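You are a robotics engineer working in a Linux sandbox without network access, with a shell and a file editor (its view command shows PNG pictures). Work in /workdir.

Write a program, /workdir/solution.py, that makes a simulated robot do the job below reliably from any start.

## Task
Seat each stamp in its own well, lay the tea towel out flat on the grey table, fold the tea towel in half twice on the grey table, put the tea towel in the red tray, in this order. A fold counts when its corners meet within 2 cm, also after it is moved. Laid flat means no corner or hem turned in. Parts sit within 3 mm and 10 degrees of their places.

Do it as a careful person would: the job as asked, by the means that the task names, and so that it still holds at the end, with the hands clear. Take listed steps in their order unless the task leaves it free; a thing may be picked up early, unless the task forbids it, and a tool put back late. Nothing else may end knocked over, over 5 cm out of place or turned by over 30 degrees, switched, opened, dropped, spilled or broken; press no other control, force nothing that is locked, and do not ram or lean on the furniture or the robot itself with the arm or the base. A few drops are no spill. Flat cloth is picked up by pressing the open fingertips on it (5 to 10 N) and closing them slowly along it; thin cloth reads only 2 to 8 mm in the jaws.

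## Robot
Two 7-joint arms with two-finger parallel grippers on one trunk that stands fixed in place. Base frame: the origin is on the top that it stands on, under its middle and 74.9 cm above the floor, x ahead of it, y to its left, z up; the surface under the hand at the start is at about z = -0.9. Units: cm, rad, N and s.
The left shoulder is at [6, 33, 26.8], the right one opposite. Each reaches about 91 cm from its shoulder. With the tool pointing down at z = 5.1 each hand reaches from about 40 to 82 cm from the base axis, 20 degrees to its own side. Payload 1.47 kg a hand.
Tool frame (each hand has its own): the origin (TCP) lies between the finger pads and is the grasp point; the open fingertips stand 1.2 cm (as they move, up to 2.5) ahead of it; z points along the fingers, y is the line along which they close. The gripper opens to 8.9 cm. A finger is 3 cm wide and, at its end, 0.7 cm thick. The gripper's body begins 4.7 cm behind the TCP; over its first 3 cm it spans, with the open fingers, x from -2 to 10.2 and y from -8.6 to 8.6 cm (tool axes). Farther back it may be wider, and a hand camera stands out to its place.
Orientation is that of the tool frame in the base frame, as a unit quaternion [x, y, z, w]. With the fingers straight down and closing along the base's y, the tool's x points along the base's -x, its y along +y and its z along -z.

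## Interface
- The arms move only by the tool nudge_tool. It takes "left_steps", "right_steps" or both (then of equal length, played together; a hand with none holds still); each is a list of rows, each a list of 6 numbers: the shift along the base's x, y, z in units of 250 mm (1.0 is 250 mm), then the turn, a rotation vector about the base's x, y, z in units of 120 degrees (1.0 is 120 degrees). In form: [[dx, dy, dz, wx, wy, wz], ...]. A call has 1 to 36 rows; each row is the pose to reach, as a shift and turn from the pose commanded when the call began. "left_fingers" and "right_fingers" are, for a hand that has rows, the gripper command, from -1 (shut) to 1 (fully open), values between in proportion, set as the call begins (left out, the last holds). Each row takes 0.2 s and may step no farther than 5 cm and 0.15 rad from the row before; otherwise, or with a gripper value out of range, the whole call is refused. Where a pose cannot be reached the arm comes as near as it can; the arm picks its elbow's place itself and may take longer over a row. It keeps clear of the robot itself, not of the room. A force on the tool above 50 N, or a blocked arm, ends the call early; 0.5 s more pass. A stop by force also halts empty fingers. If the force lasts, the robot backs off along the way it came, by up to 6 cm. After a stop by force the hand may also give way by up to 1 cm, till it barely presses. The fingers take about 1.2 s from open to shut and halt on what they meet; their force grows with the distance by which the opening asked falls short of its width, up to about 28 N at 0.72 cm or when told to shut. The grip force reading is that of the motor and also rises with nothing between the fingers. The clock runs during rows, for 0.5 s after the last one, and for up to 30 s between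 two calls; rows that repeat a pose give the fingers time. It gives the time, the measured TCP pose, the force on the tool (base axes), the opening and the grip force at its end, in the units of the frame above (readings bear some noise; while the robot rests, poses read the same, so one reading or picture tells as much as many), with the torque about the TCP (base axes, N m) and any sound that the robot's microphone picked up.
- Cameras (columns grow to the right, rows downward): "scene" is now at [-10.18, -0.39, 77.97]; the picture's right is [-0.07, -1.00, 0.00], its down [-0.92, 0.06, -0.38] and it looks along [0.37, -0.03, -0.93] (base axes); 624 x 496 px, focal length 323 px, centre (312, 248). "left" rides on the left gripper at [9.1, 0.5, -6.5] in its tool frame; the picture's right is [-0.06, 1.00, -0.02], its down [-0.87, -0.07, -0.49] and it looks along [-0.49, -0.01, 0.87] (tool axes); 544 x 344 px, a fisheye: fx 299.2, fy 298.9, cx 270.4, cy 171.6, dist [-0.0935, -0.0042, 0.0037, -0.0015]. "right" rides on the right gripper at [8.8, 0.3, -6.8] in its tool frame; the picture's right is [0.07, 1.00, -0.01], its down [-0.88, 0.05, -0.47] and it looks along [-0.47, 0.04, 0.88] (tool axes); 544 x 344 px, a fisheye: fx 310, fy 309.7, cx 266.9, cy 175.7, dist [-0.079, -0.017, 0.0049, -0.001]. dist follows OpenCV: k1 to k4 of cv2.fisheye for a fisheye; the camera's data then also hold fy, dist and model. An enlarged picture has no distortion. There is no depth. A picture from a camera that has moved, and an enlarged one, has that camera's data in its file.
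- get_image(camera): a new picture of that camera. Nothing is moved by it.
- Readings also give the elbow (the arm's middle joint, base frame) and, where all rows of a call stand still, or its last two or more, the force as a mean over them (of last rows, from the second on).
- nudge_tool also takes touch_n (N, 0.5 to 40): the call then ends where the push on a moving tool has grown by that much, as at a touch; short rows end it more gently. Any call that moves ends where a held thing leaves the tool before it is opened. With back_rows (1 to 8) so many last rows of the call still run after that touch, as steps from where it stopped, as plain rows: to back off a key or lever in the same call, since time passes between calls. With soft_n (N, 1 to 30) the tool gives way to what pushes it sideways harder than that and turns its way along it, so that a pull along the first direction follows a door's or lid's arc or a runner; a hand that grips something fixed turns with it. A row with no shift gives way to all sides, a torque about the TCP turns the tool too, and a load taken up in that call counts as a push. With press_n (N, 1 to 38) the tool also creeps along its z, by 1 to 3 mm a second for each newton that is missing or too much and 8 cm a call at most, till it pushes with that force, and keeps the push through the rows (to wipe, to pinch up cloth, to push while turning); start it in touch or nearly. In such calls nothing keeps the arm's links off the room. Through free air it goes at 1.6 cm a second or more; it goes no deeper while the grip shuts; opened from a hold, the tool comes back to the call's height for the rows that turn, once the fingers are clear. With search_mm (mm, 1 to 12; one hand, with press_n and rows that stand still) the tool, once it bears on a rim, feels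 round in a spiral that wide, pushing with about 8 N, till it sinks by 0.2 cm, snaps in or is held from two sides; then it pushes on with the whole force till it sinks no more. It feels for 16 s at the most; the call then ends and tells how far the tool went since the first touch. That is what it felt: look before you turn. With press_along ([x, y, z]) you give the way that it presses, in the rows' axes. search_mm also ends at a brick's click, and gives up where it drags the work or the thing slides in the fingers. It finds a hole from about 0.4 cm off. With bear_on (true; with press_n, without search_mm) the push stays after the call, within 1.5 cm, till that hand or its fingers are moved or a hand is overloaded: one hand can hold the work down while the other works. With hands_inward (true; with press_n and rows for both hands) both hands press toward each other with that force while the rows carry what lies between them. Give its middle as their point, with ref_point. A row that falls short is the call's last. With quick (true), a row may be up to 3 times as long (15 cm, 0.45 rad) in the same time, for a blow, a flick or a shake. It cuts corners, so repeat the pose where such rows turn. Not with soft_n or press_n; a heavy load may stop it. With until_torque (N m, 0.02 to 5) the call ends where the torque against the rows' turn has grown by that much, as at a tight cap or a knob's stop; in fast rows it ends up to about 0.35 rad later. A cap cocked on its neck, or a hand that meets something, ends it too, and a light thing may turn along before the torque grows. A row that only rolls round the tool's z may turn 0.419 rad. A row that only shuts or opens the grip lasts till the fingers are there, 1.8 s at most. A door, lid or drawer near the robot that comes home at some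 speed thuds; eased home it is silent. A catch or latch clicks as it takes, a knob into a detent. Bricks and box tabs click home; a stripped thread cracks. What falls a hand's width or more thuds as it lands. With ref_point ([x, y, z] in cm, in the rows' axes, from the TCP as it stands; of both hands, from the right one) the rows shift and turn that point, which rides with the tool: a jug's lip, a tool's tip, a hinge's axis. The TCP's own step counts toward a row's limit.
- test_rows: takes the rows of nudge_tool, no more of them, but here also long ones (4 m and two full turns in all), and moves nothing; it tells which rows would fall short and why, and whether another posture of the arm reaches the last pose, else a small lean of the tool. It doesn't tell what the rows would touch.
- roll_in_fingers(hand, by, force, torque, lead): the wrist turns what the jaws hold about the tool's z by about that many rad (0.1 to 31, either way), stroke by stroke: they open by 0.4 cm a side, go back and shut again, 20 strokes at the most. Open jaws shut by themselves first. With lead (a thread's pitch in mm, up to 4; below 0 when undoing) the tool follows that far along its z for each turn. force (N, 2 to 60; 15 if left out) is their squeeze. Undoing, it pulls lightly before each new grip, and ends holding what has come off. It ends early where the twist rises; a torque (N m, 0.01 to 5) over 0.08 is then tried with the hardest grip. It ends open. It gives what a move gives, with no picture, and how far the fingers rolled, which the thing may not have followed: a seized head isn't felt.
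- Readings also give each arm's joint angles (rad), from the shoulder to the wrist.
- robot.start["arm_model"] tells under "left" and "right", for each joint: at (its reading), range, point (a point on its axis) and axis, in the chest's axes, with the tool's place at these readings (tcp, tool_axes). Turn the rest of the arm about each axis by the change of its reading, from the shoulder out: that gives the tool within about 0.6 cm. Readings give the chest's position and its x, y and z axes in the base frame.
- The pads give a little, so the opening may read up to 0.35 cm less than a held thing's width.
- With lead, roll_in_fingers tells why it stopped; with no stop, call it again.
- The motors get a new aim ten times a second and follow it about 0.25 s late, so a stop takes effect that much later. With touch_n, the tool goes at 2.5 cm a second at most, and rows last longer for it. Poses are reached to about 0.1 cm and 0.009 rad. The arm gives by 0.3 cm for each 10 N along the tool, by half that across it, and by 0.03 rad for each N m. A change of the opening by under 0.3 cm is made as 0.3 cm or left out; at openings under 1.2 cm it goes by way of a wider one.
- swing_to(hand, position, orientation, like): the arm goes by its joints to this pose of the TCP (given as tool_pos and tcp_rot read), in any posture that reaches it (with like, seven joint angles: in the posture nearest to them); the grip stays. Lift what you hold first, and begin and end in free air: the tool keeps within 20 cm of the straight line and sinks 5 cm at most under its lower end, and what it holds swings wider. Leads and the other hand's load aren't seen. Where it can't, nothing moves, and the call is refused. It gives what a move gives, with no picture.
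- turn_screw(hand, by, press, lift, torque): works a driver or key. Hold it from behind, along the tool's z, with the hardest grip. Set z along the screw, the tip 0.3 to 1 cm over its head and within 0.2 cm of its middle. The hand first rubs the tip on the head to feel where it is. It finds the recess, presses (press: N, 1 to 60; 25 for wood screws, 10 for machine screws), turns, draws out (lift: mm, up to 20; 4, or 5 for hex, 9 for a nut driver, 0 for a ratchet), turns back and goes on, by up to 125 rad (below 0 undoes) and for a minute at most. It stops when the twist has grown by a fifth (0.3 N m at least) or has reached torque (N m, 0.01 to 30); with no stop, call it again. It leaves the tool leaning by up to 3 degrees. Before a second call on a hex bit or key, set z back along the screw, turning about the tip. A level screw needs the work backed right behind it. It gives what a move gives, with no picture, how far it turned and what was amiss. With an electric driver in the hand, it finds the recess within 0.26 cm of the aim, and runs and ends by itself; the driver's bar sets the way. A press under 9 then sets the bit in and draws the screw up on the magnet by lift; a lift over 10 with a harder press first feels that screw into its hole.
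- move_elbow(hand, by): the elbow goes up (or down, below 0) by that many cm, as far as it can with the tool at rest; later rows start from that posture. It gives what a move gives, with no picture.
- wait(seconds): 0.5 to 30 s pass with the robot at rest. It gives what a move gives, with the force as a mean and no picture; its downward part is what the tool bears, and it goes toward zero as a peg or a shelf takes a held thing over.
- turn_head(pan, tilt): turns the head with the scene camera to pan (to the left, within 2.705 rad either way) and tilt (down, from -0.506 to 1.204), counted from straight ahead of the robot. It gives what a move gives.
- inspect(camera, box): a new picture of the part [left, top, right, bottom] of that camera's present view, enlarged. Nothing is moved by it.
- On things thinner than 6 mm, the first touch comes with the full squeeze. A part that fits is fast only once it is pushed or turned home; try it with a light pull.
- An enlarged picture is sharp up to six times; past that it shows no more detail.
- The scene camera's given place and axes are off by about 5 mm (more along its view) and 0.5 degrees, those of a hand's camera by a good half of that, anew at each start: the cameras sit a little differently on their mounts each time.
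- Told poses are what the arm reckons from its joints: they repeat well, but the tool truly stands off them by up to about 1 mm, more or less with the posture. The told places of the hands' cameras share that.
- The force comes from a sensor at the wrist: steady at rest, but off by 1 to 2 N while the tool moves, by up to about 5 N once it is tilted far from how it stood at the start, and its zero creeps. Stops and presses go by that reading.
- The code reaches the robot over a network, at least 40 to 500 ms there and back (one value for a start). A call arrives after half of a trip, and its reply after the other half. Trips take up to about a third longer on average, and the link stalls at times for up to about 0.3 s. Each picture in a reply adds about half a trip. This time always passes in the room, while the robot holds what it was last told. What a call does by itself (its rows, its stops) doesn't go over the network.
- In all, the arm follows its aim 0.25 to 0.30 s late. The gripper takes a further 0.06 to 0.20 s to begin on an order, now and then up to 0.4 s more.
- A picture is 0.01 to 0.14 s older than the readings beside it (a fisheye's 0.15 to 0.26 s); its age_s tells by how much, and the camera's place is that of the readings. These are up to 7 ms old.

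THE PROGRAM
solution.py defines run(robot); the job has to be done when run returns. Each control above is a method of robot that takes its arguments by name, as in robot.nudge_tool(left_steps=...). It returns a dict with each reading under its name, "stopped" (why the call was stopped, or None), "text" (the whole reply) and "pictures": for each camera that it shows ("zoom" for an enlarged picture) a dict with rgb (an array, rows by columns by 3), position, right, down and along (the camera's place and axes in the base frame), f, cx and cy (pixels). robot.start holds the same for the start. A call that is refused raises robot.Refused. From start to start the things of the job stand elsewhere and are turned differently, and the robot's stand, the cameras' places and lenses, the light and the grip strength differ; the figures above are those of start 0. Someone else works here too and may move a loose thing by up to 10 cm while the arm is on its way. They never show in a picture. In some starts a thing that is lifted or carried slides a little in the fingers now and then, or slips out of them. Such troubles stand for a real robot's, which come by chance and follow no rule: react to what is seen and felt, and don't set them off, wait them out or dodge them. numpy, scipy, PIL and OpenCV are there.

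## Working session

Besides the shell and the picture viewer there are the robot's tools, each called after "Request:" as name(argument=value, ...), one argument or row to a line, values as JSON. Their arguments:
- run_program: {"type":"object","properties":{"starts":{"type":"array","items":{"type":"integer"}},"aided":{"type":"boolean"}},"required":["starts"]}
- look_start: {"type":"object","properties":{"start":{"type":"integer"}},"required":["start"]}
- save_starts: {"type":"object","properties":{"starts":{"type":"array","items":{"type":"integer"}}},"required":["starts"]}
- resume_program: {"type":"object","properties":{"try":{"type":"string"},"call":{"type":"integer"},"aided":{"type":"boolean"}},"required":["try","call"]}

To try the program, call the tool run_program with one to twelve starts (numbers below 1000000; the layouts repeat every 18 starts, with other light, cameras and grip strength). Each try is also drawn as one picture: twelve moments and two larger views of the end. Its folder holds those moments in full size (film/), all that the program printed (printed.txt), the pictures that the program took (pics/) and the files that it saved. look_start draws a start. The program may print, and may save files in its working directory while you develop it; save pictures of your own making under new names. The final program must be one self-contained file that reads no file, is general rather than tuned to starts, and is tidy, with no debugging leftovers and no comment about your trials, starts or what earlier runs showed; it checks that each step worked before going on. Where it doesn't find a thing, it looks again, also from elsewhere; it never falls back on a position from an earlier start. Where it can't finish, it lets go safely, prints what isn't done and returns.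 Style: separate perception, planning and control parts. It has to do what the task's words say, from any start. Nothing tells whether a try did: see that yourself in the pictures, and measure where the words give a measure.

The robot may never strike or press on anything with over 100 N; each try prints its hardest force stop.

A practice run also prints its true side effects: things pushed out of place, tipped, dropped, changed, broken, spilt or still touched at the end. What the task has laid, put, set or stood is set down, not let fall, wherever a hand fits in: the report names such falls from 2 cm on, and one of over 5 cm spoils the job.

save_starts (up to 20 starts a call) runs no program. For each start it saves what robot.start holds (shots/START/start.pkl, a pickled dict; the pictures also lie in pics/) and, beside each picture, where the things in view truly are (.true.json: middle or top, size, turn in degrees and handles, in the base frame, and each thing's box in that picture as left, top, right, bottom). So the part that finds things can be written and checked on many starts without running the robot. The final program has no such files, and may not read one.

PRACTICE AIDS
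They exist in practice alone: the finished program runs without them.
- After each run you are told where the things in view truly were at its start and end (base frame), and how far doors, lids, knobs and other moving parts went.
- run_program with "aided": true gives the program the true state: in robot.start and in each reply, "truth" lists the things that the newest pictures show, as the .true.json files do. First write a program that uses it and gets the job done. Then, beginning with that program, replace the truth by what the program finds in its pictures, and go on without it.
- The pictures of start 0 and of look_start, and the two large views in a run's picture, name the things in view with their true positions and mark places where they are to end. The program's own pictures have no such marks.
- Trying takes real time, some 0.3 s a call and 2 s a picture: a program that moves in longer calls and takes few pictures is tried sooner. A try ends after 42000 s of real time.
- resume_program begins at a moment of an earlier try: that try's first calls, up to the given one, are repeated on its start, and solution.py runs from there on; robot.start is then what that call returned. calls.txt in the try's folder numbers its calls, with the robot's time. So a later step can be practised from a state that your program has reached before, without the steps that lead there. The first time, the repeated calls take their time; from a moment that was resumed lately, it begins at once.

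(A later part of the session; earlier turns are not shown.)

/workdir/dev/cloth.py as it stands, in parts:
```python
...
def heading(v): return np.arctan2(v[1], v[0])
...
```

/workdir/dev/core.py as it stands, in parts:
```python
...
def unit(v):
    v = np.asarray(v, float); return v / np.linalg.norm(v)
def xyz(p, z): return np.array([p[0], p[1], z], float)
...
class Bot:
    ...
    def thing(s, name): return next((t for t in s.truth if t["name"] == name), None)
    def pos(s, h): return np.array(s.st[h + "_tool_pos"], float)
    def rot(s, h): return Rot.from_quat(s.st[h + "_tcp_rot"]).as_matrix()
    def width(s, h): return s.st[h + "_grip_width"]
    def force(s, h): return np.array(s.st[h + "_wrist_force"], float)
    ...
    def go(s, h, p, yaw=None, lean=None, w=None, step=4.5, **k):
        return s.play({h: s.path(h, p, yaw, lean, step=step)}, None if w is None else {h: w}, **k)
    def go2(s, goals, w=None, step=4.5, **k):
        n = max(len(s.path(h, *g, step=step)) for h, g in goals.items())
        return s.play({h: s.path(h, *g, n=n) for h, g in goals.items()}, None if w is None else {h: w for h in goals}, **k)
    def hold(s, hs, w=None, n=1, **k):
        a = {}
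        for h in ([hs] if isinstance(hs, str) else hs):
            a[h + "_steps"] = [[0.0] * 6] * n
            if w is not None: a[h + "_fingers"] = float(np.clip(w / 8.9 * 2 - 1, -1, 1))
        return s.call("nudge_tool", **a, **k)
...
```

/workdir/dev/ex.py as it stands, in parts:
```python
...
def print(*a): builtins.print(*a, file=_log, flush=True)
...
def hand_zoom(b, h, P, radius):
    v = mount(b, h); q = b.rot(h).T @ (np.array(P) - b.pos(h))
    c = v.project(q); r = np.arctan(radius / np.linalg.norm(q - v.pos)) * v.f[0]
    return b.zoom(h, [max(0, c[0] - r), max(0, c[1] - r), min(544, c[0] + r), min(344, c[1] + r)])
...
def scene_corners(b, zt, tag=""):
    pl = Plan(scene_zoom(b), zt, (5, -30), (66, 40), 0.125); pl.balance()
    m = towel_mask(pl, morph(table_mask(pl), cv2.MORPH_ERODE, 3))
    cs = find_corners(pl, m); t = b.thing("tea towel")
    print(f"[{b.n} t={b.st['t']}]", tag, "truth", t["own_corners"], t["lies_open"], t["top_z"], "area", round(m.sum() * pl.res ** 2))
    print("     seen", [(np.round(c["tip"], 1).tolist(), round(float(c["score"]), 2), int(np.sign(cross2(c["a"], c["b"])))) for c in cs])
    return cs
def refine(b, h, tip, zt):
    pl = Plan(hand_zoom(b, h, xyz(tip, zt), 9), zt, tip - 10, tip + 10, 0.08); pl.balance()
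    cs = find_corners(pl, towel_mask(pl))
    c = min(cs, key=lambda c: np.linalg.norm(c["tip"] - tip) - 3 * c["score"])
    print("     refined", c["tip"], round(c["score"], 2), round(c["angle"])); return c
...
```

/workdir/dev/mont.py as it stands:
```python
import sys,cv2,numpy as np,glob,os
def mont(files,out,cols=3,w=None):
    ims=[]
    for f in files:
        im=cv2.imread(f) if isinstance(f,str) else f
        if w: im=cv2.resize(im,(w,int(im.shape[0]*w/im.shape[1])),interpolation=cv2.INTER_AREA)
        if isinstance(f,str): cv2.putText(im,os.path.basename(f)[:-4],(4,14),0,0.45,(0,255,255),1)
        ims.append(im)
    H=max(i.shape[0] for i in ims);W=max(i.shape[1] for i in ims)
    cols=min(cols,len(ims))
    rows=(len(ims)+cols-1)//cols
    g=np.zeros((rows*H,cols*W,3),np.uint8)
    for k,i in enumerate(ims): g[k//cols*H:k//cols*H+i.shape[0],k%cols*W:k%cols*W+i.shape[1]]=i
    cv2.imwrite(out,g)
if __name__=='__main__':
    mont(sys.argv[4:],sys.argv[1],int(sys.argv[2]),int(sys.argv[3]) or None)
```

```bash
cd /workdir; for s in 1 3; do cut -c1-230 runs/008_start$s/log.txt; done; grep -h -E "shut|stretch|stopped" runs/008_start{2,4,10,15}/log.txt | cut -c1-100
```

```text
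[5 t=9.1] start truth [[22.9, 2.3, -0.5], [39.0, 1.6, -0.5], [46.1, 12.9, -0.5], [31.4, 5.8, 3.9]] 0.23 7.8 area 330
     seen [([23.2, 2.7], 0.92, -1), ([29.5, -3.3], 0.26, -1), ([50.4, 12.9], 0.24, -1), ([25.8, 10.5], 0.16, -1)]
     refined [23.12  2.15] 0.89 80
[10 t=17.3] shut left p=[25.73  1.87  2.12] w=0.23 g=26.6 F=[ 0.3 -0.1  4.7] q=[0.679, 0.124, 0.311, 2.623, -0.105, 0.398, -2.15]
{'name': 'tea towel', 'centre': [16.2, 0.0, 28.6], 'corners': [[26.2, 1.1, 32.0], [20.9, 3.4, 34.7], [8.1, 1.2, 17.2], [10.1, -4.8, 12.0]], 'top_z': 51.9, 'own_corners': [[20.9, -0.1, 43.7], [18.2, -2.3, 11.2], [12.0, 2.9, 4.7], [
[17 t=31.6] kite truth [[60.9, -3.3, 6.6], [33.3, -2.4, -0.5], [22.7, 1.7, -0.5], [53.9, -2.9, -0.4]] 0.27 14.9 area 388
     seen [([22.9, 2.4], 0.27, 1), ([26.8, -4.5], 0.68, -1), ([59.9, -7.7], 0.15, -1), ([59.7, 1.1], 0.35, -1), ([21.9, 5.2], 0.3, -1)]
     refined [21.78  4.86] 0.22 88
[22 t=42.8] shut right p=[24.31  3.83  2.12] w=0.29 g=6.5 F=[-0.2  0.2  6. ] q=[0.525, 0.267, 0.552, 2.456, -0.316, 0.48, -1.4]
[24 t=44.6] reshut right p=[24.23  3.71  2.15] w=0.23 g=6.5 F=[0.2 0.5 2.6] q=[0.524, 0.264, 0.555, 2.457, -0.312, 0.482, -1.4]
stretch 39.91348393713584 [ 0.  -0.3 -0.3] [0. 0. 0.] None
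{'name': 'tea towel', 'centre': [40.5, -6.0, 12.0], 'corners': [[60.6, -8.1, 16.4], [17.1, -2.1, 18.2], [15.4, -3.5, 16.2], [59.5, -9.1, 23.1]], 'top_z': 24.7, 'own_corners': [[60.6, -8.1, 16.4], [35.5, -4.2, -0.1], [15.4, -3.5, 1
[29 t=51.5] crown truth [[64.4, 14.9, -3.7], [35.4, -3.7, 0.3], [18.7, 18.7, -0.5], [53.3, -2.0, -0.5]] 0.51 4.3 area 475
     seen [([48.4, -0.9], 0.23, -1), ([55.4, 9.5], 0.38, -1), ([33.2, 19.1], 0.47, 1), ([27.4, 22.0], 0.21, -1), ([19.2, 19.9], 0.89, 1)]
[33 t=57.6] crown2 truth [[64.4, 15.0, -3.7], [35.4, -3.7, 0.3], [18.5, 18.5, -0.5], [53.3, -2.0, -0.5]] 0.52 4.3 area 692
     seen [([54.4, -1.7], 0.88, 1), ([59.6, 16.2], 0.13, -1), ([19.0, 19.4], 0.91, 1)]
[5 t=9.0] start truth [[25.7, -9.8, -0.1], [41.3, -8.3, -0.1], [44.9, 5.1, -0.1], [31.4, 1.8, 0.3]] 0.26 7.0 area 363
     seen [([26.7, -8.8], 0.91, -1), ([46.2, -8.6], 0.24, -1), ([50.5, 6.4], 0.19, 1), ([42.9, 7.8], 0.16, 1), ([31.6, 7.5], 0.12, 1)]
     refined [ 25.78 -10.07] 0.9 83
[10 t=17.1] shut left p=[ 28.38 -10.17   2.56] w=0.0 g=22.4 F=[-0.8  1.6  5.9] q=[0.841, 0.403, 0.25, 2.182, -0.192, 0.572, -1.922]
{'name': 'tea towel', 'centre': [38.0, -3.9, 1.7], 'corners': [[48.9, 5.0, 1.1], [30.9, 6.7, 0.1], [26.2, -12.2, -0.1], [45.7, -9.1, 0.8]], 'top_z': 7.2, 'own_corners': [[26.2, -12.2, -0.1], [41.4, -8.2, -0.1], [45.0, 5.2, -0.1], 
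[17 t=31.5] kite truth [[26.2, -12.2, -0.1], [41.4, -8.2, -0.1], [45.0, 5.2, -0.1], [31.3, 2.4, 0.5]] 0.27 7.2 area 385
     seen [([27.1, -11.3], 0.93, -1), ([33.9, -14.9], 0.22, -1), ([46.5, -8.7], 0.29, -1), ([50.6, 6.4], 0.21, 1), ([43.6, 7.6], 0.12, 1), ([27.0, 1.1], 0.41, 1)]
     refined [28.94 -8.88] 0.28 48
[22 t=43.4] shut right p=[31.42 -7.75  2.63] w=0.27 g=7.0 F=[0.4 0.4 5.1] q=[0.337, 0.084, 0.431, 2.655, -0.087, 0.412, -2.71]
[24 t=45.2] reshut right p=[31.3  -7.81  2.67] w=0.27 g=6.8 F=[0.7 0.3 1.7] q=[0.335, 0.08, 0.433, 2.658, -0.082, 0.415, -2.714]
stretch 36.79036558665869 [-0.2  0.   0.2] [ 0.4 -0.2  0.1] None
{'name': 'tea towel', 'centre': [31.8, -5.5, 6.5], 'corners': [[44.7, 1.5, 2.3], [42.9, 7.5, 1.3], [18.4, -9.8, 14.0], [23.8, -15.6, 5.0]], 'top_z': 20.6, 'own_corners': [[20.2, -6.7, 4.2], [39.0, -9.5, -0.1], [40.6, 6.2, -0.1], [
[29 t=51.9] crown truth [[20.0, -0.6, -0.1], [32.0, -7.0, -0.1], [41.3, 6.9, -0.1], [20.2, 7.7, 2.1]] 0.34 6.0 area 418
     seen [([26.3, -7.0], 0.21, -1), ([30.3, -7.4], 0.17, 1), ([46.0, 5.0], 0.18, 1), ([33.4, 11.6], 0.37, -1), ([28.4, 14.6], 0.35, 1), ([24.5, 15.1], 0.21, 1), ([19.9, 13.9], 0.81, 1), ([16.2, 6.0], 0.02, 1)]
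[33 t=58.3] crown2 truth [[20.0, -1.3, -0.1], [32.0, -7.0, -0.1], [41.3, 6.9, -0.1], [20.4, 7.7, 2.5]] 0.34 6.2 area 508
     seen [([47.2, 8.3], 0.13, 1), ([30.6, 15.8], 0.48, -1), ([16.1, 5.4], 0.03, 1)]
[10 t=20.0] shut left p=[29.97 -6.02  2.26] w=0.25 g=8.1 F=[0.1 0.8 6.3] q=[0.665, 0.349, 0.342, 2.2
[12 t=21.7] reshut left p=[29.99 -5.93  2.28] w=0.25 g=8.1 F=[-0.2 -0.2  0.9] q=[0.661, 0.347, 0.344
[24 t=47.3] shut right p=[27.85  6.89  2.5 ] w=0.28 g=10.3 F=[-0.4 -0.9  6.1] q=[0.642, 0.347, 0.412
[26 t=49.0] reshut right p=[27.77  6.81  2.59] w=0.28 g=10.2 F=[ 1.  -0.2  2.2] q=[0.639, 0.344, 0.4
stretch 39.7836008928302 [-0.1  0.  -0.1] [ 0.4  0.1 -0.1] None
[10 t=23.7] shut left p=[ 27.02 -10.17   2.53] w=0.32 g=7.0 F=[0.2 0.7 6.1] q=[0.71, 0.408, 0.401, 2
[12 t=26.0] reshut left p=[ 26.97 -10.13   2.55] w=0.29 g=6.7 F=[ 0.3 -0.4  2.4] q=[0.71, 0.407, 0.4
[24 t=51.7] shut right p=[19.05 -3.68  2.48] w=0.0 g=22.8 F=[-0.4 -0.9  3.3] q=[1.054, -0.017, 0.098
stretch 41.521107885026375 [-0.1 -0.1 -0.5] [ 0.  -0.1 -0.3] None
[10 t=21.4] shut left p=[ 28.27 -11.61   1.86] w=0.0 g=23.1 F=[0.4 0.6 5.7] q=[0.874, 0.449, 0.234, 
[22 t=50.1] shut right p=[ 28.98 -12.18   1.99] w=0.16 g=27.5 F=[-0.8  0.1  5.9] q=[0.532, -0.028, 0
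stretch 38.33256318066925 [ 0.3 -0.3  0.2] [-0.2 -0.1 -0.1] None
[10 t=21.3] shut left p=[28.63 -8.65  1.96] w=0.21 g=11.6 F=[0.  0.6 5.8] q=[0.925, 0.379, 0.145, 2.
[12 t=23.1] reshut left p=[28.55 -8.56  1.95] w=0.21 g=11.7 F=[ 0.1 -0.9  2.6] q=[0.922, 0.379, 0.14
[24 t=44.6] shut right p=[25.84  1.8   1.81] w=0.0 g=22.6 F=[-0.4 -0.8  3.9] q=[0.888, 0.208, 0.154,
stretch 39.17419814112345 [-0.2 -0.2  0.2] [ 0.1 -0.1  0.1] None
```

```bash
cd /workdir; ls -l --time-style=full-iso runs/008_start*/film.png runs/008_start*/solution.py | awk '{print $7,$9}' | cut -c1-8,19-; f(){ ls runs/008_start$1/pics/*.png | grep -v 000_ | sed -n "$2"; }; python3 dev/mont.py out/m.png 5 380 $(for s in 1 2 4 15; do f $s '5p;6p;9p;10p;12p'; done)
```

```text
00:00:00 runs/008_start1/film.png
21:40:44 runs/008_start1/solution.py
00:00:00 runs/008_start10/film.png
21:40:59 runs/008_start10/solution.py
00:00:00 runs/008_start15/film.png
21:40:41 runs/008_start15/solution.py
00:00:00 runs/008_start2/film.png
21:40:33 runs/008_start2/solution.py
00:00:00 runs/008_start3/film.png
21:40:41 runs/008_start3/solution.py
00:00:00 runs/008_start4/film.png
21:40:40 runs/008_start4/solution.py
```

View /workdir/out/m.png

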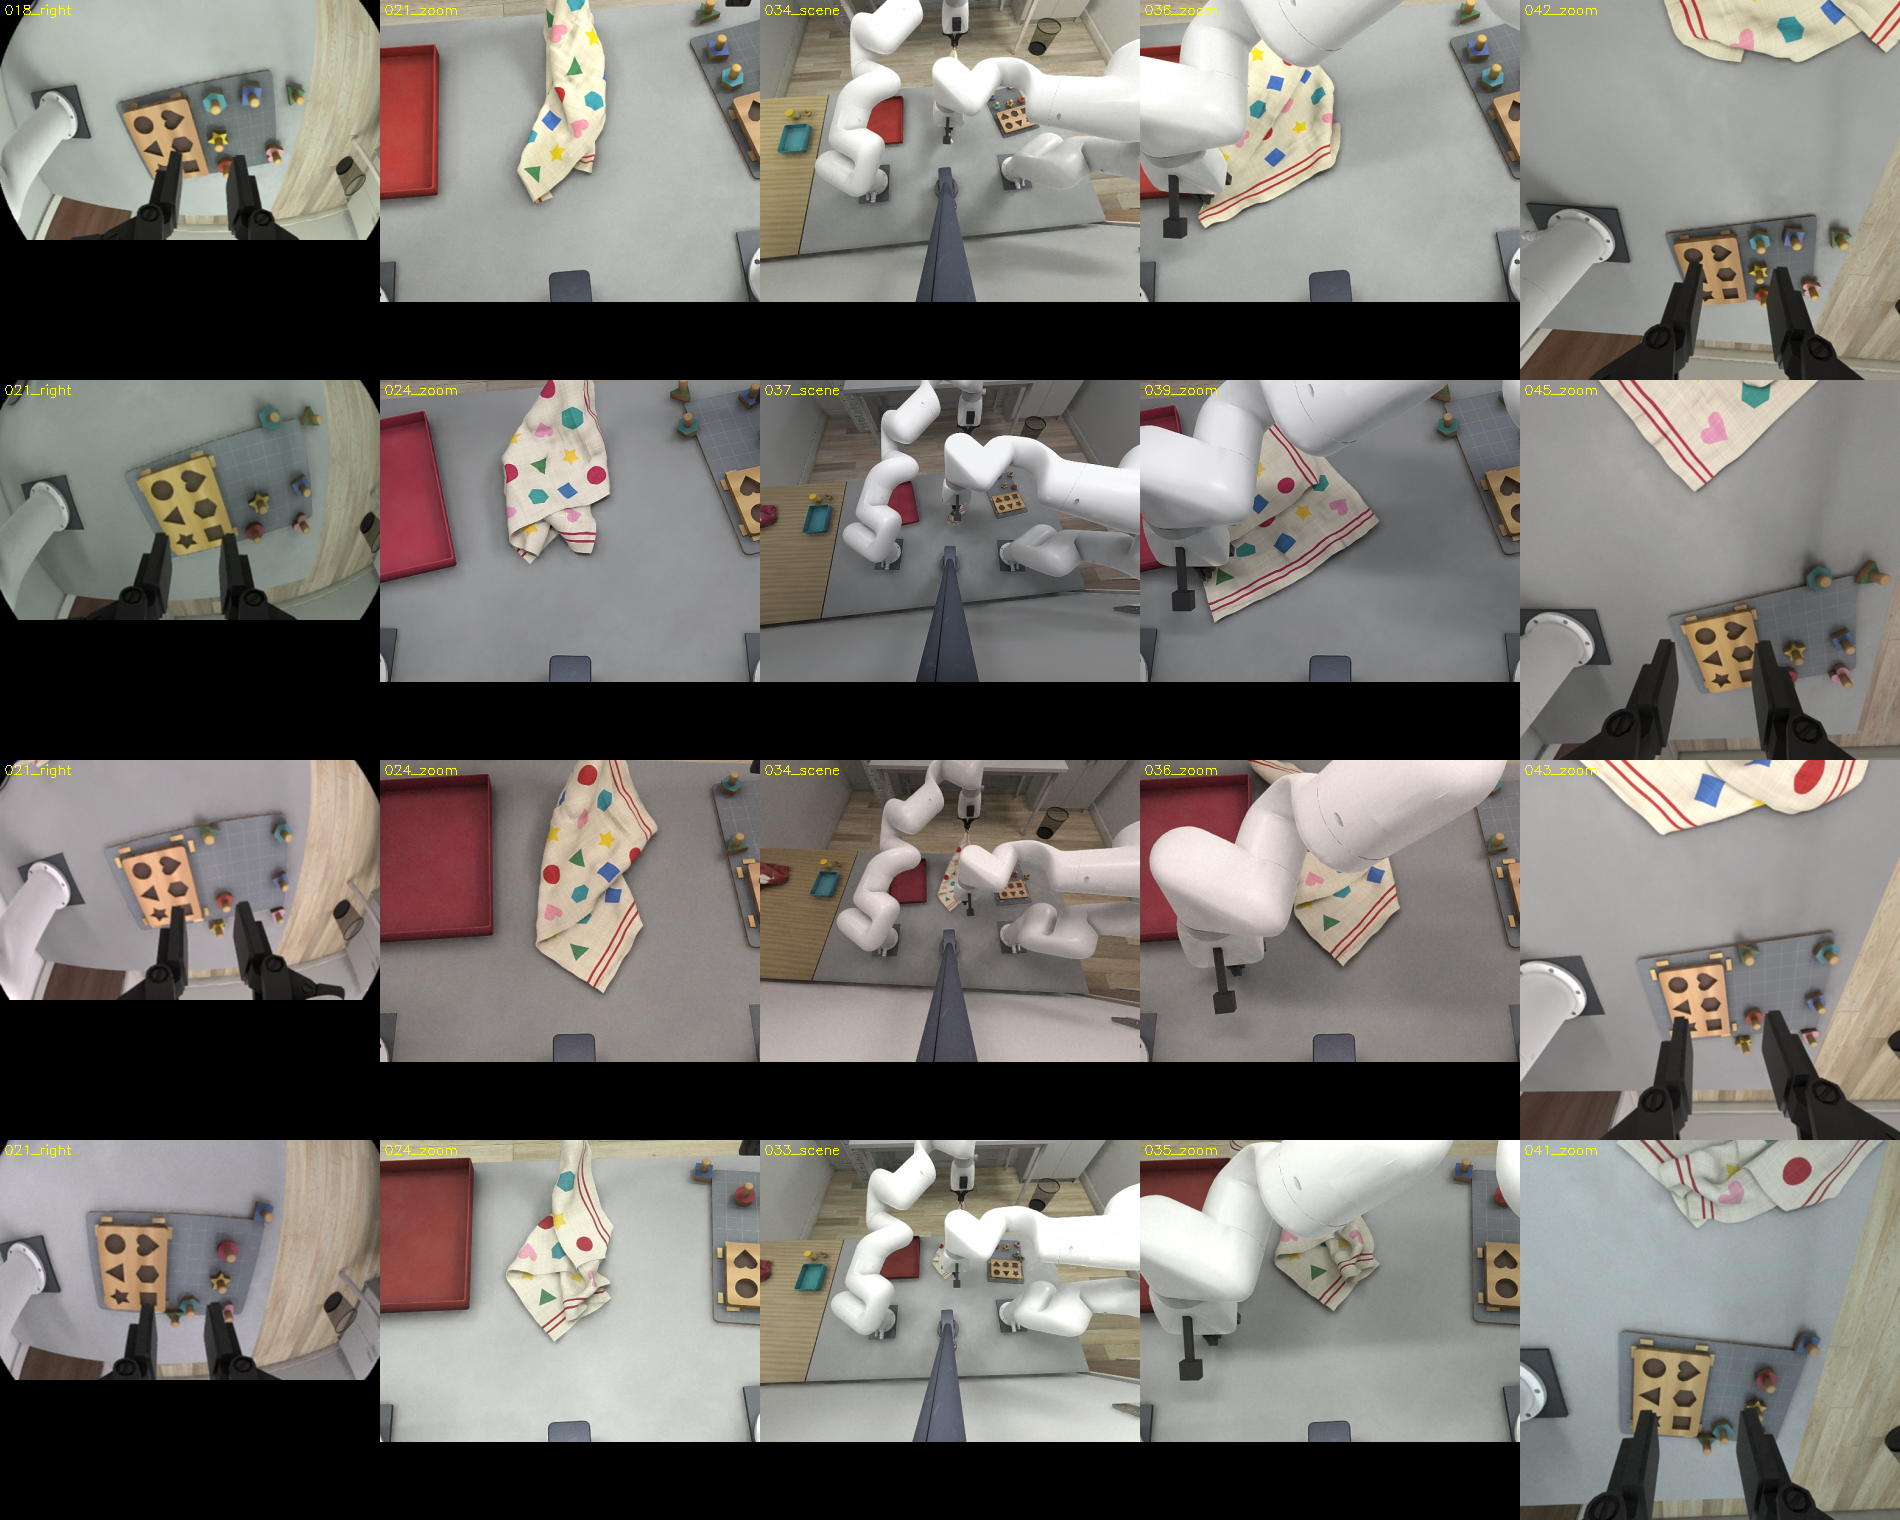

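```bash
cd /workdir
cat > dev/e5.py <<'E'
def run(robot):
    b = Bot(robot); h = "left"
    zt = b.thing("grey table")["top"][2]
    rng = np.random.default_rng(int(abs(b.pos(h)).sum() * 100))
    b.go2({"left": ([45, 15, 28], -1.0, (0, 0)), "right": ([40, -25, 25], 1.5, (0, 0))}, w=2)
    c = max(scene_corners(b, zt, "start"), key=lambda c: c["score"])
    d = unit(c["a"] + c["b"])
    b.go(h, xyz(c["tip"], zt + 12), -1.2)
    c = refine(b, h, c["tip"], zt); g = c["tip"] + 2 * d
    b.go(h, xyz(g, zt + 2.9), step=3); b.hold(h, None, 1, press_n=4)
    e = g - d * min(9, g[0] - 14) + [0, -2]
    b.go(h, xyz(e, b.pos(h)[2]), step=1.5, press_n=4)
    tip = c["tip"] + e - g
    V = dict(A=("bis", 3, 2.6, 0), B=("bis", 4.5, 3.4, 0), C=("bis", 4.5, 3.4, 1), D=("across", 5, 2.0, 0), E=("across", 4, 3.2, 0),
             F=("hem", 5, 2.0, 0), G=("hem", 5, 2.0, 1), H=("hem", 4, 2.8, 1), I=("bis", 3, 2.6, 2), J=("hem", 3.5, 1.3, 1))
    for k in rng.permutation(list(V))[:8]:
        kind, w, inset, mode = V[k]
        b.go(h, xyz(tip, zt + 13), w=w, step=3)
        c = refine(b, h, tip, zt); tip = c["tip"]
        d = unit(c["a"] + c["b"]); C0 = np.array(b.thing("tea towel")["own_corners"][0])
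        if kind == "bis": g, yaw = tip + inset * d, heading(d)
        if kind == "across": g, yaw = tip + inset * d, heading(d) - np.pi / 2
        if kind == "hem": g, yaw = tip + inset * c["b"] + 1.7 * c["a"], heading(c["a"])
        if np.cos(yaw + 0.6) < 0: yaw += np.pi
        b.go(h, xyz(g, zt + 2.9), yaw, step=3); t0 = b.st["t"]
        if mode == 0: b.hold(h, 0, 1, press_n=6)
        if mode == 1: b.hold(h, 1.3, 1, press_n=6); w1 = b.width(h); b.hold(h, 0, 1)
        if mode == 2:
            for x in (2.4, 1.8, 1.25): b.hold(h, x, 1, press_n=6)
            b.hold(h, 0, 1, press_n=3)
        t1 = b.st["t"]; res = (b.width(h), b.st[h + "_grasp_force"], b.force(h)[2])
        p = b.pos(h)
        b.go(h, p + np.r_[1.5 * d, 5], step=2); hand_zoom(b, h, b.pos(h) - [0, 0, 2.5], 5)
        C1 = np.array(b.thing("tea towel")["own_corners"][0]); w2 = b.width(h); rel = b.rot(h).T @ (C1 - b.pos(h))
        print("TEST", k, V[k], f"score {c['score']:.2f} err {np.linalg.norm(tip-C0[:2]):.1f} dt {t1-t0:.1f} w {res[0]} g {res[1]} Fz {res[2]} lifted w {w2} dz {C1[2]-zt:.1f} rel {rel}")
        b.go(h, p + np.r_[-0.8 * d, 0.3], step=2); b.hold(h, 5, 1)
E
cat dev/core.py dev/cloth.py dev/ex.py dev/e5.py > solution.py
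```

```text
(no output)
```

Request:
run_program(
  starts=[2,3,4,9,10,11,14,15],
  aided=true,
)

```text
start 2: the program ran to its end; ended at 111 s after 81 calls; force stops 0; side effects: none; picture: runs/009_start2/film.png
truly, at the start (base frame, cm): yellow star stamp middle [49.7, -34.0, 2.2], turned 21.0 degrees; green triangle stamp middle [58.6, -19.7, 1.9], turned 123.0 degrees; red round stamp middle [49.4, -40.4, 2.2], turned -21.0 degrees; blue square stamp middle [57.6, -31.6, 2.2], turned -57.0 degrees; teal hexagon stamp middle [51.3, -19.8, 1.9], turned -162.0 degrees; pink heart stamp middle [59.4, -39.6, 2.2], turned 71.0 degrees; tea towel middle [39.2, 2.0, 1.4], its own corners [[27.4, -6.5, -0.3], [43.1, -2.3, -0.3], [45.6, 11.1, -0.3], [32.5, 9.3, -0.1]], 27% lying open; grey table top [21.4, 0.0, -0.4], turned -84.0 degrees; red tray top [35.9, 33.0, 0.0], turned -75.0 degrees; wooden stamp holder middle [37.9, -35.3, 0.9], turned 105.0 degrees; grey project board middle [44.7, -33.5, 0.1], turned 105.0 degrees; red tray middle [35.9, 33.0, 1.0], turned 105.0 degrees
truly, at the end (base frame, cm): yellow star stamp middle [49.7, -34.0, 2.2], turned 21.0 degrees; green triangle stamp middle [58.6, -19.7, 1.9], turned 123.0 degrees; red round stamp middle [49.4, -40.4, 2.2], turned -21.0 degrees; blue square stamp middle [57.6, -31.6, 2.2], turned -57.0 degrees; teal hexagon stamp middle [51.3, -19.8, 1.9], turned -162.0 degrees; pink heart stamp middle [59.4, -39.6, 2.2], turned 71.0 degrees; tea towel middle [36.5, 0.0, 1.3], its own corners [[20.6, -11.0, -0.3], [41.0, -4.6, -0.3], [45.4, 9.8, -0.3], [32.1, 10.0, 0.0]], 33% lying open; grey table top [21.4, 0.0, -0.4], turned -84.0 degrees; red tray top [35.9, 33.0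, 0.0], turned -75.0 degrees; wooden stamp holder middle [37.9, -35.3, 0.9], turned 105.0 degrees; grey project board middle [44.7, -33.5, 0.1], turned 105.0 degrees

start 3: the program ran to its end; ended at 137 s after 81 calls; force stops 0; side effects: tea towel is still touched; picture: runs/009_start3/film.png
truly, at the start (base frame, cm): yellow star stamp middle [42.0, -31.4, 2.3], turned 24.0 degrees; green triangle stamp middle [45.5, -36.9, 2.3], turned -91.0 degrees; red round stamp middle [42.4, -50.4, 2.0], turned -88.0 degrees; blue square stamp middle [41.7, -42.7, 2.3], turned 169.0 degrees; teal hexagon stamp middle [51.8, -30.4, 2.3], turned -17.0 degrees; pink heart stamp middle [49.0, -47.4, 2.3], turned 177.0 degrees; tea towel middle [38.0, -3.7, 1.7], its own corners [[25.7, -9.8, -0.1], [41.3, -8.3, -0.1], [44.9, 5.1, -0.1], [31.4, 1.8, 0.3]], 26% lying open; grey table top [17.4, -5.0, -0.2], turned -89.0 degrees; red tray top [36.5, 29.9, 0.2], turned -86.0 degrees; grey project board middle [38.0, -38.6, 0.3], turned 89.0 degrees; wooden stamp holder middle [31.7, -38.5, 1.3], turned 89.0 degrees; red tray middle [36.5, 29.9, 1.3], turned 94.0 degrees
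truly, at the end (base frame, cm): yellow star stamp middle [42.0, -31.4, 2.3], turned 24.0 degrees; green triangle stamp middle [45.5, -36.9, 2.3], turned -91.0 degrees; red round stamp middle [42.4, -50.4, 2.0], turned -88.0 degrees; blue square stamp middle [41.7, -42.7, 2.3], turned 169.0 degrees; teal hexagon stamp middle [51.8, -30.4, 2.3], turned -17.0 degrees; pink heart stamp middle [49.0, -47.4, 2.3], turned 177.0 degrees; tea towel middle [33.9, -5.9, 1.6], its own corners [[20.5, -16.4, -0.1], [36.0, -11.2, -0.1], [44.1, 1.9, -0.1], [31.3, 3.2, 0.7]], 30% lying open; grey table top [17.4, -5.0, -0.2], turned -89.0 degrees; red tray top [36.5, 29.9, 0.2], turned -86.0 degrees; wooden stamp holder middle [31.7, -38.5, 1.3], turned 89.0 degrees; grey project board middle [38.0, -38.6, 0.3], turned 89.0 degrees

start 4: the program ran to its end; ended at 153 s after 83 calls; force stops 0; side effects: none; picture: runs/009_start4/film.png
truly, at the start (base frame, cm): yellow star stamp middle [41.8, -48.9, 1.9], turned 172.0 degrees; green triangle stamp middle [41.2, -27.4, 2.3], turned 42.0 degrees; red round stamp middle [43.4, -41.4, 2.3], turned -165.0 degrees; blue square stamp middle [54.6, -38.5, 2.3], turned -65.0 degrees; teal hexagon stamp middle [54.2, -28.6, 2.3], turned -143.0 degrees; pink heart stamp middle [55.2, -47.7, 1.7], turned -115.0 degrees; tea towel middle [38.8, -6.3, 1.9], its own corners [[24.3, -9.8, 0.0], [41.5, -11.2, 0.0], [48.3, 0.5, 0.0], [35.0, -0.5, 0.1]], 23% lying open; grey table top [22.4, -1.8, -0.1], turned -94.0 degrees; red tray top [41.0, 23.9, 0.3], turned -87.0 degrees; wooden stamp holder middle [32.8, -37.4, 1.2], turned 94.0 degrees; grey project board middle [40.0, -36.9, 0.4], turned 94.0 degrees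; red tray middle [41.0, 23.9, 1.4], turned 93.0 degrees
truly, at the end (base frame, cm): yellow star stamp middle [41.8, -48.9, 1.9], turned 172.0 degrees; green triangle stamp middle [41.2, -27.4, 2.3], turned 42.0 degrees; red round stamp middle [43.4, -41.4, 2.3], turned -165.0 degrees; blue square stamp middle [54.6, -38.5, 2.3], turned -65.0 degrees; teal hexagon stamp middle [54.2, -28.6, 2.3], turned -143.0 degrees; pink heart stamp middle [55.2, -47.7, 1.7], turned -115.0 degrees; tea towel middle [34.9, -6.8, 1.7], its own corners [[16.6, -10.5, 0.4], [37.7, -12.1, 0.0], [47.2, -0.4, 0.0], [34.7, -0.2, 0.1]], 29% lying open; grey table top [22.4, -1.8, -0.1], turned -94.0 degrees; red tray top [41.0, 23.9, 0.3], turned -87.0 degrees; grey project board middle [40.0, -36.9, 0.4], turned 94.0 degrees; wooden stamp holder middle [32.8, -37.4, 1.2], turned 94.0 degrees; red tray middle [41.0, 23.9, 1.4], turned 93.0 degrees

start 9: the program ran to its end; ended at 157 s after 83 calls; force stops 0; side effects: none; picture: runs/009_start9/film.png
truly, at the start (base frame, cm): yellow star stamp middle [48.2, -24.7, 2.1], turned 135.0 degrees; green triangle stamp middle [41.2, -26.3, 2.1], turned -85.0 degrees; red round stamp middle [41.3, -38.6, 2.1], turned -21.0 degrees; blue square stamp middle [48.0, -33.7, 2.1], turned 98.0 degrees; teal hexagon stamp middle [44.2, -20.2, 1.9], turned 154.0 degrees; pink heart stamp middle [51.8, -38.6, 2.1], turned 177.0 degrees; tea towel middle [40.8, 6.3, 1.6], its own corners [[27.7, 0.5, -0.3], [43.6, 2.3, -0.3], [49.1, 14.1, -0.3], [34.0, 6.7, 1.8]], 21% lying open; grey table top [19.3, 3.1, -0.4], turned -90.0 degrees; red tray top [42.4, 31.9, 0.0], turned -87.0 degrees; grey project board middle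 [38.2, -31.7, 0.2], turned 92.0 degrees; wooden stamp holder middle [31.3, -31.9, 1.0], turned 92.0 degrees; red tray middle [42.4, 31.9, 1.1], turned 93.0 degrees
truly, at the end (base frame, cm): yellow star stamp middle [48.2, -24.7, 2.1], turned 135.0 degrees; green triangle stamp middle [41.2, -26.3, 2.1], turned -85.0 degrees; red round stamp middle [41.3, -38.6, 2.1], turned -21.0 degrees; blue square stamp middle [48.0, -33.7, 2.1], turned 98.0 degrees; teal hexagon stamp middle [44.2, -20.2, 1.9], turned 154.0 degrees; pink heart stamp middle [51.8, -38.6, 2.1], turned 177.0 degrees; tea towel middle [36.8, 4.6, 1.2], its own corners [[18.1, -3.7, 0.8], [40.8, 0.6, -0.3], [47.4, 12.5, -0.3], [29.4, 7.6, 1.8]], 28% lying open; grey table top [19.3, 3.1, -0.4], turned -90.0 degrees; red tray top [42.4, 31.9, 0.0], turned -87.0 degrees; grey project board middle [38.2, -31.7, 0.2], turned 92.0 degrees; wooden stamp holder middle [31.3, -31.9, 1.0], turned 92.0 degrees; red tray middle [42.4, 31.9, 1.1], turned 93.0 degrees

start 10: the program ran to its end; ended at 156 s after 84 calls; force stops 0; side effects: tea towel is still touched; picture: runs/009_start10/film.png
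truly, at the start (base frame, cm): yellow star stamp middle [60.6, -44.5, 1.6], turned 72.0 degrees; green triangle stamp middle [60.0, -30.2, 1.6], turned -23.0 degrees; red round stamp middle [51.4, -46.2, 1.6], turned -124.0 degrees; blue square stamp middle [57.8, -39.1, 1.6], turned -34.0 degrees; teal hexagon stamp middle [52.4, -29.2, 1.6], turned -177.0 degrees; pink heart stamp middle [49.3, -36.0, 1.6], turned 121.0 degrees; tea towel middle [38.3, -5.8, 1.1], its own corners [[25.5, -11.7, -0.7], [41.1, -10.2, -0.7], [46.4, 2.0, -0.7], [30.9, -7.3, 2.4]], 23% lying open; grey table top [23.0, -2.7, -0.8], turned -86.0 degrees; red tray top [43.1, 31.4, -0.4], turned -85.0 degrees; wooden stamp holder middle [38.4, -35.7, 0.4], turned 86.0 degrees; grey project board middle [45.7, -36.2, -0.3], turned 86.0 degrees
truly, at the end (base frame, cm): yellow star stamp middle [60.6, -44.5, 1.6], turned 72.0 degrees; green triangle stamp middle [60.0, -30.2, 1.6], turned -23.0 degrees; red round stamp middle [51.4, -46.2, 1.6], turned -124.0 degrees; blue square stamp middle [57.8, -39.1, 1.6], turned -34.0 degrees; teal hexagon stamp middle [52.4, -29.2, 1.6], turned -177.0 degrees; pink heart stamp middle [49.3, -36.0, 1.6], turned 121.0 degrees; tea towel middle [34.6, -7.5, 1.0], its own corners [[17.9, -13.9, -0.6], [37.5, -12.5, -0.6], [45.1, 0.0, -0.7], [26.9, -6.6, 3.4]], 27% lying open; grey table top [23.0, -2.7, -0.8], turned -86.0 degrees; red tray top [43.1, 31.4, -0.4], turned -85.0 degrees; wooden stamp holder middle [38.4, -35.7, 0.4], turned 86.0 degrees; grey project board middle [45.7, -36.2, -0.3], turned 86.0 degrees

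start 11: the program ran to its end; ended at 132 s after 80 calls; force stops 0; side effects: none; picture: runs/009_start11/film.png
truly, at the start (base frame, cm): yellow star stamp middle [49.7, -28.1, 1.8], turned -87.0 degrees; green triangle stamp middle [57.1, -26.5, 1.2], turned -95.0 degrees; red round stamp middle [53.4, -33.3, 1.8], turned -140.0 degrees; blue square stamp middle [58.0, -39.8, 1.5], turned -6.0 degrees; teal hexagon stamp middle [45.0, -46.0, 1.8], turned -116.0 degrees; pink heart stamp middle [52.8, -46.5, 1.8], turned -138.0 degrees; tea towel middle [40.4, 1.9, 1.1], its own corners [[26.6, -3.9, -0.8], [42.4, -3.5, -0.8], [48.3, 9.5, -0.8], [38.3, 7.2, -0.8]], 24% lying open; grey table top [21.0, -2.4, -0.9], turned -89.0 degrees; red tray top [40.6, 27.5, -0.5], turned -88.0 degrees; grey project board middle [40.6, -37.6, -0.4], turned 97.0 degrees; wooden stamp holder middle [33.3, -38.5, 0.7], turned 97.0 degrees; red tray middle [40.6, 27.5, 0.6], turned 92.0 degrees
truly, at the end (base frame, cm): yellow star stamp middle [49.7, -28.1, 1.8], turned -87.0 degrees; green triangle stamp middle [57.1, -26.5, 1.2], turned -95.0 degrees; red round stamp middle [53.4, -33.3, 1.8], turned -140.0 degrees; blue square stamp middle [58.0, -39.8, 1.5], turned -6.0 degrees; teal hexagon stamp middle [45.0, -46.0, 1.8], turned -116.0 degrees; pink heart stamp middle [52.8, -46.5, 1.8], turned -138.0 degrees; tea towel middle [36.0, -1.4, 1.0], its own corners [[20.7, -11.9, -0.3], [38.7, -5.4, -0.6], [45.3, 6.6, -0.8], [35.3, 6.2, -0.8]], 30% lying open; grey table top [21.0, -2.4, -0.9], turned -89.0 degrees; red tray top [40.6, 27.5, -0.5], turned -88.0 degrees; grey project board middle [40.6, -37.6, -0.4], turned 97.0 degrees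; wooden stamp holder middle [33.3, -38.5, 0.7], turned 97.0 degrees; red tray middle [40.6, 27.5, 0.6], turned 92.0 degrees

start 14: the program ran to its end; ended at 139 s after 85 calls; force stops 0; side effects: tea towel is still touched; picture: runs/009_start14/film.png
truly, at the start (base frame, cm): yellow star stamp middle [52.0, -43.4, 1.9], turned 55.0 degrees; green triangle stamp middle [57.9, -30.7, 1.6], turned -86.0 degrees; red round stamp middle [47.4, -36.3, 1.9], turned 131.0 degrees; blue square stamp middle [44.8, -45.6, 1.9], turned 125.0 degrees; teal hexagon stamp middle [44.6, -25.6, 1.6], turned -101.0 degrees; pink heart stamp middle [59.1, -43.7, 1.3], turned -51.0 degrees; tea towel middle [37.9, -5.7, 1.8], its own corners [[24.2, -10.5, -0.4], [37.0, -12.1, -0.4], [45.7, 2.8, -0.4], [30.7, -5.2, 2.7]], 21% lying open; grey table top [20.7, -3.6, -0.5], turned -87.0 degrees; red tray top [42.4, 28.7, -0.1], turned -81.0 degrees; wooden stamp holder middle [35.5, -37.3, 0.8], turned 93.0 degrees; grey project board middle [42.2, -36.9, 0.0], turned 93.0 degrees; red tray middle [42.4, 28.7, 1.0], turned 99.0 degrees
truly, at the end (base frame, cm): yellow star stamp middle [52.0, -43.4, 1.9], turned 55.0 degrees; green triangle stamp middle [57.9, -30.7, 1.6], turned -86.0 degrees; red round stamp middle [47.4, -36.3, 1.9], turned 131.0 degrees; blue square stamp middle [44.8, -45.6, 1.9], turned 125.0 degrees; teal hexagon stamp middle [44.6, -25.6, 1.6], turned -101.0 degrees; pink heart stamp middle [59.1, -43.7, 1.3], turned -51.0 degrees; tea towel middle [35.1, -6.5, 1.1], its own corners [[16.8, -16.1, 0.0], [35.1, -13.8, -0.4], [46.1, 2.7, -0.4], [28.7, -4.5, 1.6]], 32% lying open; grey table top [20.7, -3.6, -0.5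], turned -87.0 degrees; red tray top [42.4, 28.7, -0.1], turned -81.0 degrees; wooden stamp holder middle [35.5, -37.3, 0.8], turned 93.0 degrees; grey project board middle [42.2, -36.9, 0.0], turned 93.0 degrees

start 15: the program ran to its end; ended at 137 s after 82 calls; force stops 0; side effects: none; picture: runs/009_start15/film.png
truly, at the start (base frame, cm): yellow star stamp middle [46.9, -37.9, 1.7], turned -151.0 degrees; green triangle stamp middle [38.2, -45.7, 1.7], turned 178.0 degrees; red round stamp middle [47.9, -31.8, 1.7], turned 8.0 degrees; blue square stamp middle [53.9, -25.6, 1.1], turned 77.0 degrees; teal hexagon stamp middle [41.2, -42.7, 1.7], turned 38.0 degrees; pink heart stamp middle [48.6, -45.3, 1.7], turned 43.0 degrees; tea towel middle [38.5, -3.6, 1.1], its own corners [[25.8, -8.2, -0.7], [42.1, -8.1, -0.7], [46.7, 4.8, -0.7], [31.6, 3.5, -0.5]], 24% lying open; grey table top [18.8, 0.0, -0.8], turned -91.0 degrees; red tray top [43.5, 27.6, -0.4], turned -90.0 degrees; wooden stamp holder middle [31.9, -34.7, 0.5], turned 83.0 degrees; grey project board middle [38.6, -35.6, -0.3], turned 83.0 degrees
truly, at the end (base frame, cm): yellow star stamp middle [46.9, -37.9, 1.7], turned -151.0 degrees; green triangle stamp middle [38.2, -45.7, 1.7], turned 178.0 degrees; red round stamp middle [47.9, -31.8, 1.7], turned 8.0 degrees; blue square stamp middle [53.9, -25.6, 1.1], turned 77.0 degrees; teal hexagon stamp middle [41.2, -42.7, 1.7], turned 38.0 degrees; pink heart stamp middle [48.6, -45.3, 1.7], turned 43.0 degrees; tea towel middle [34.6, -4.7, 0.5], its own corners [[14.7, -10.8, -0.1], [39.3, -9.3, -0.7], [46.0, 3.5, -0.7], [30.4, 4.2, -0.5]], 29% lying open; grey table top [18.8, 0.0, -0.8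], turned -91.0 degrees; red tray top [43.5, 27.6, -0.4], turned -90.0 degrees; wooden stamp holder middle [31.9, -34.7, 0.5], turned 83.0 degrees; grey project board middle [38.6, -35.6, -0.3], turned 83.0 degrees
```

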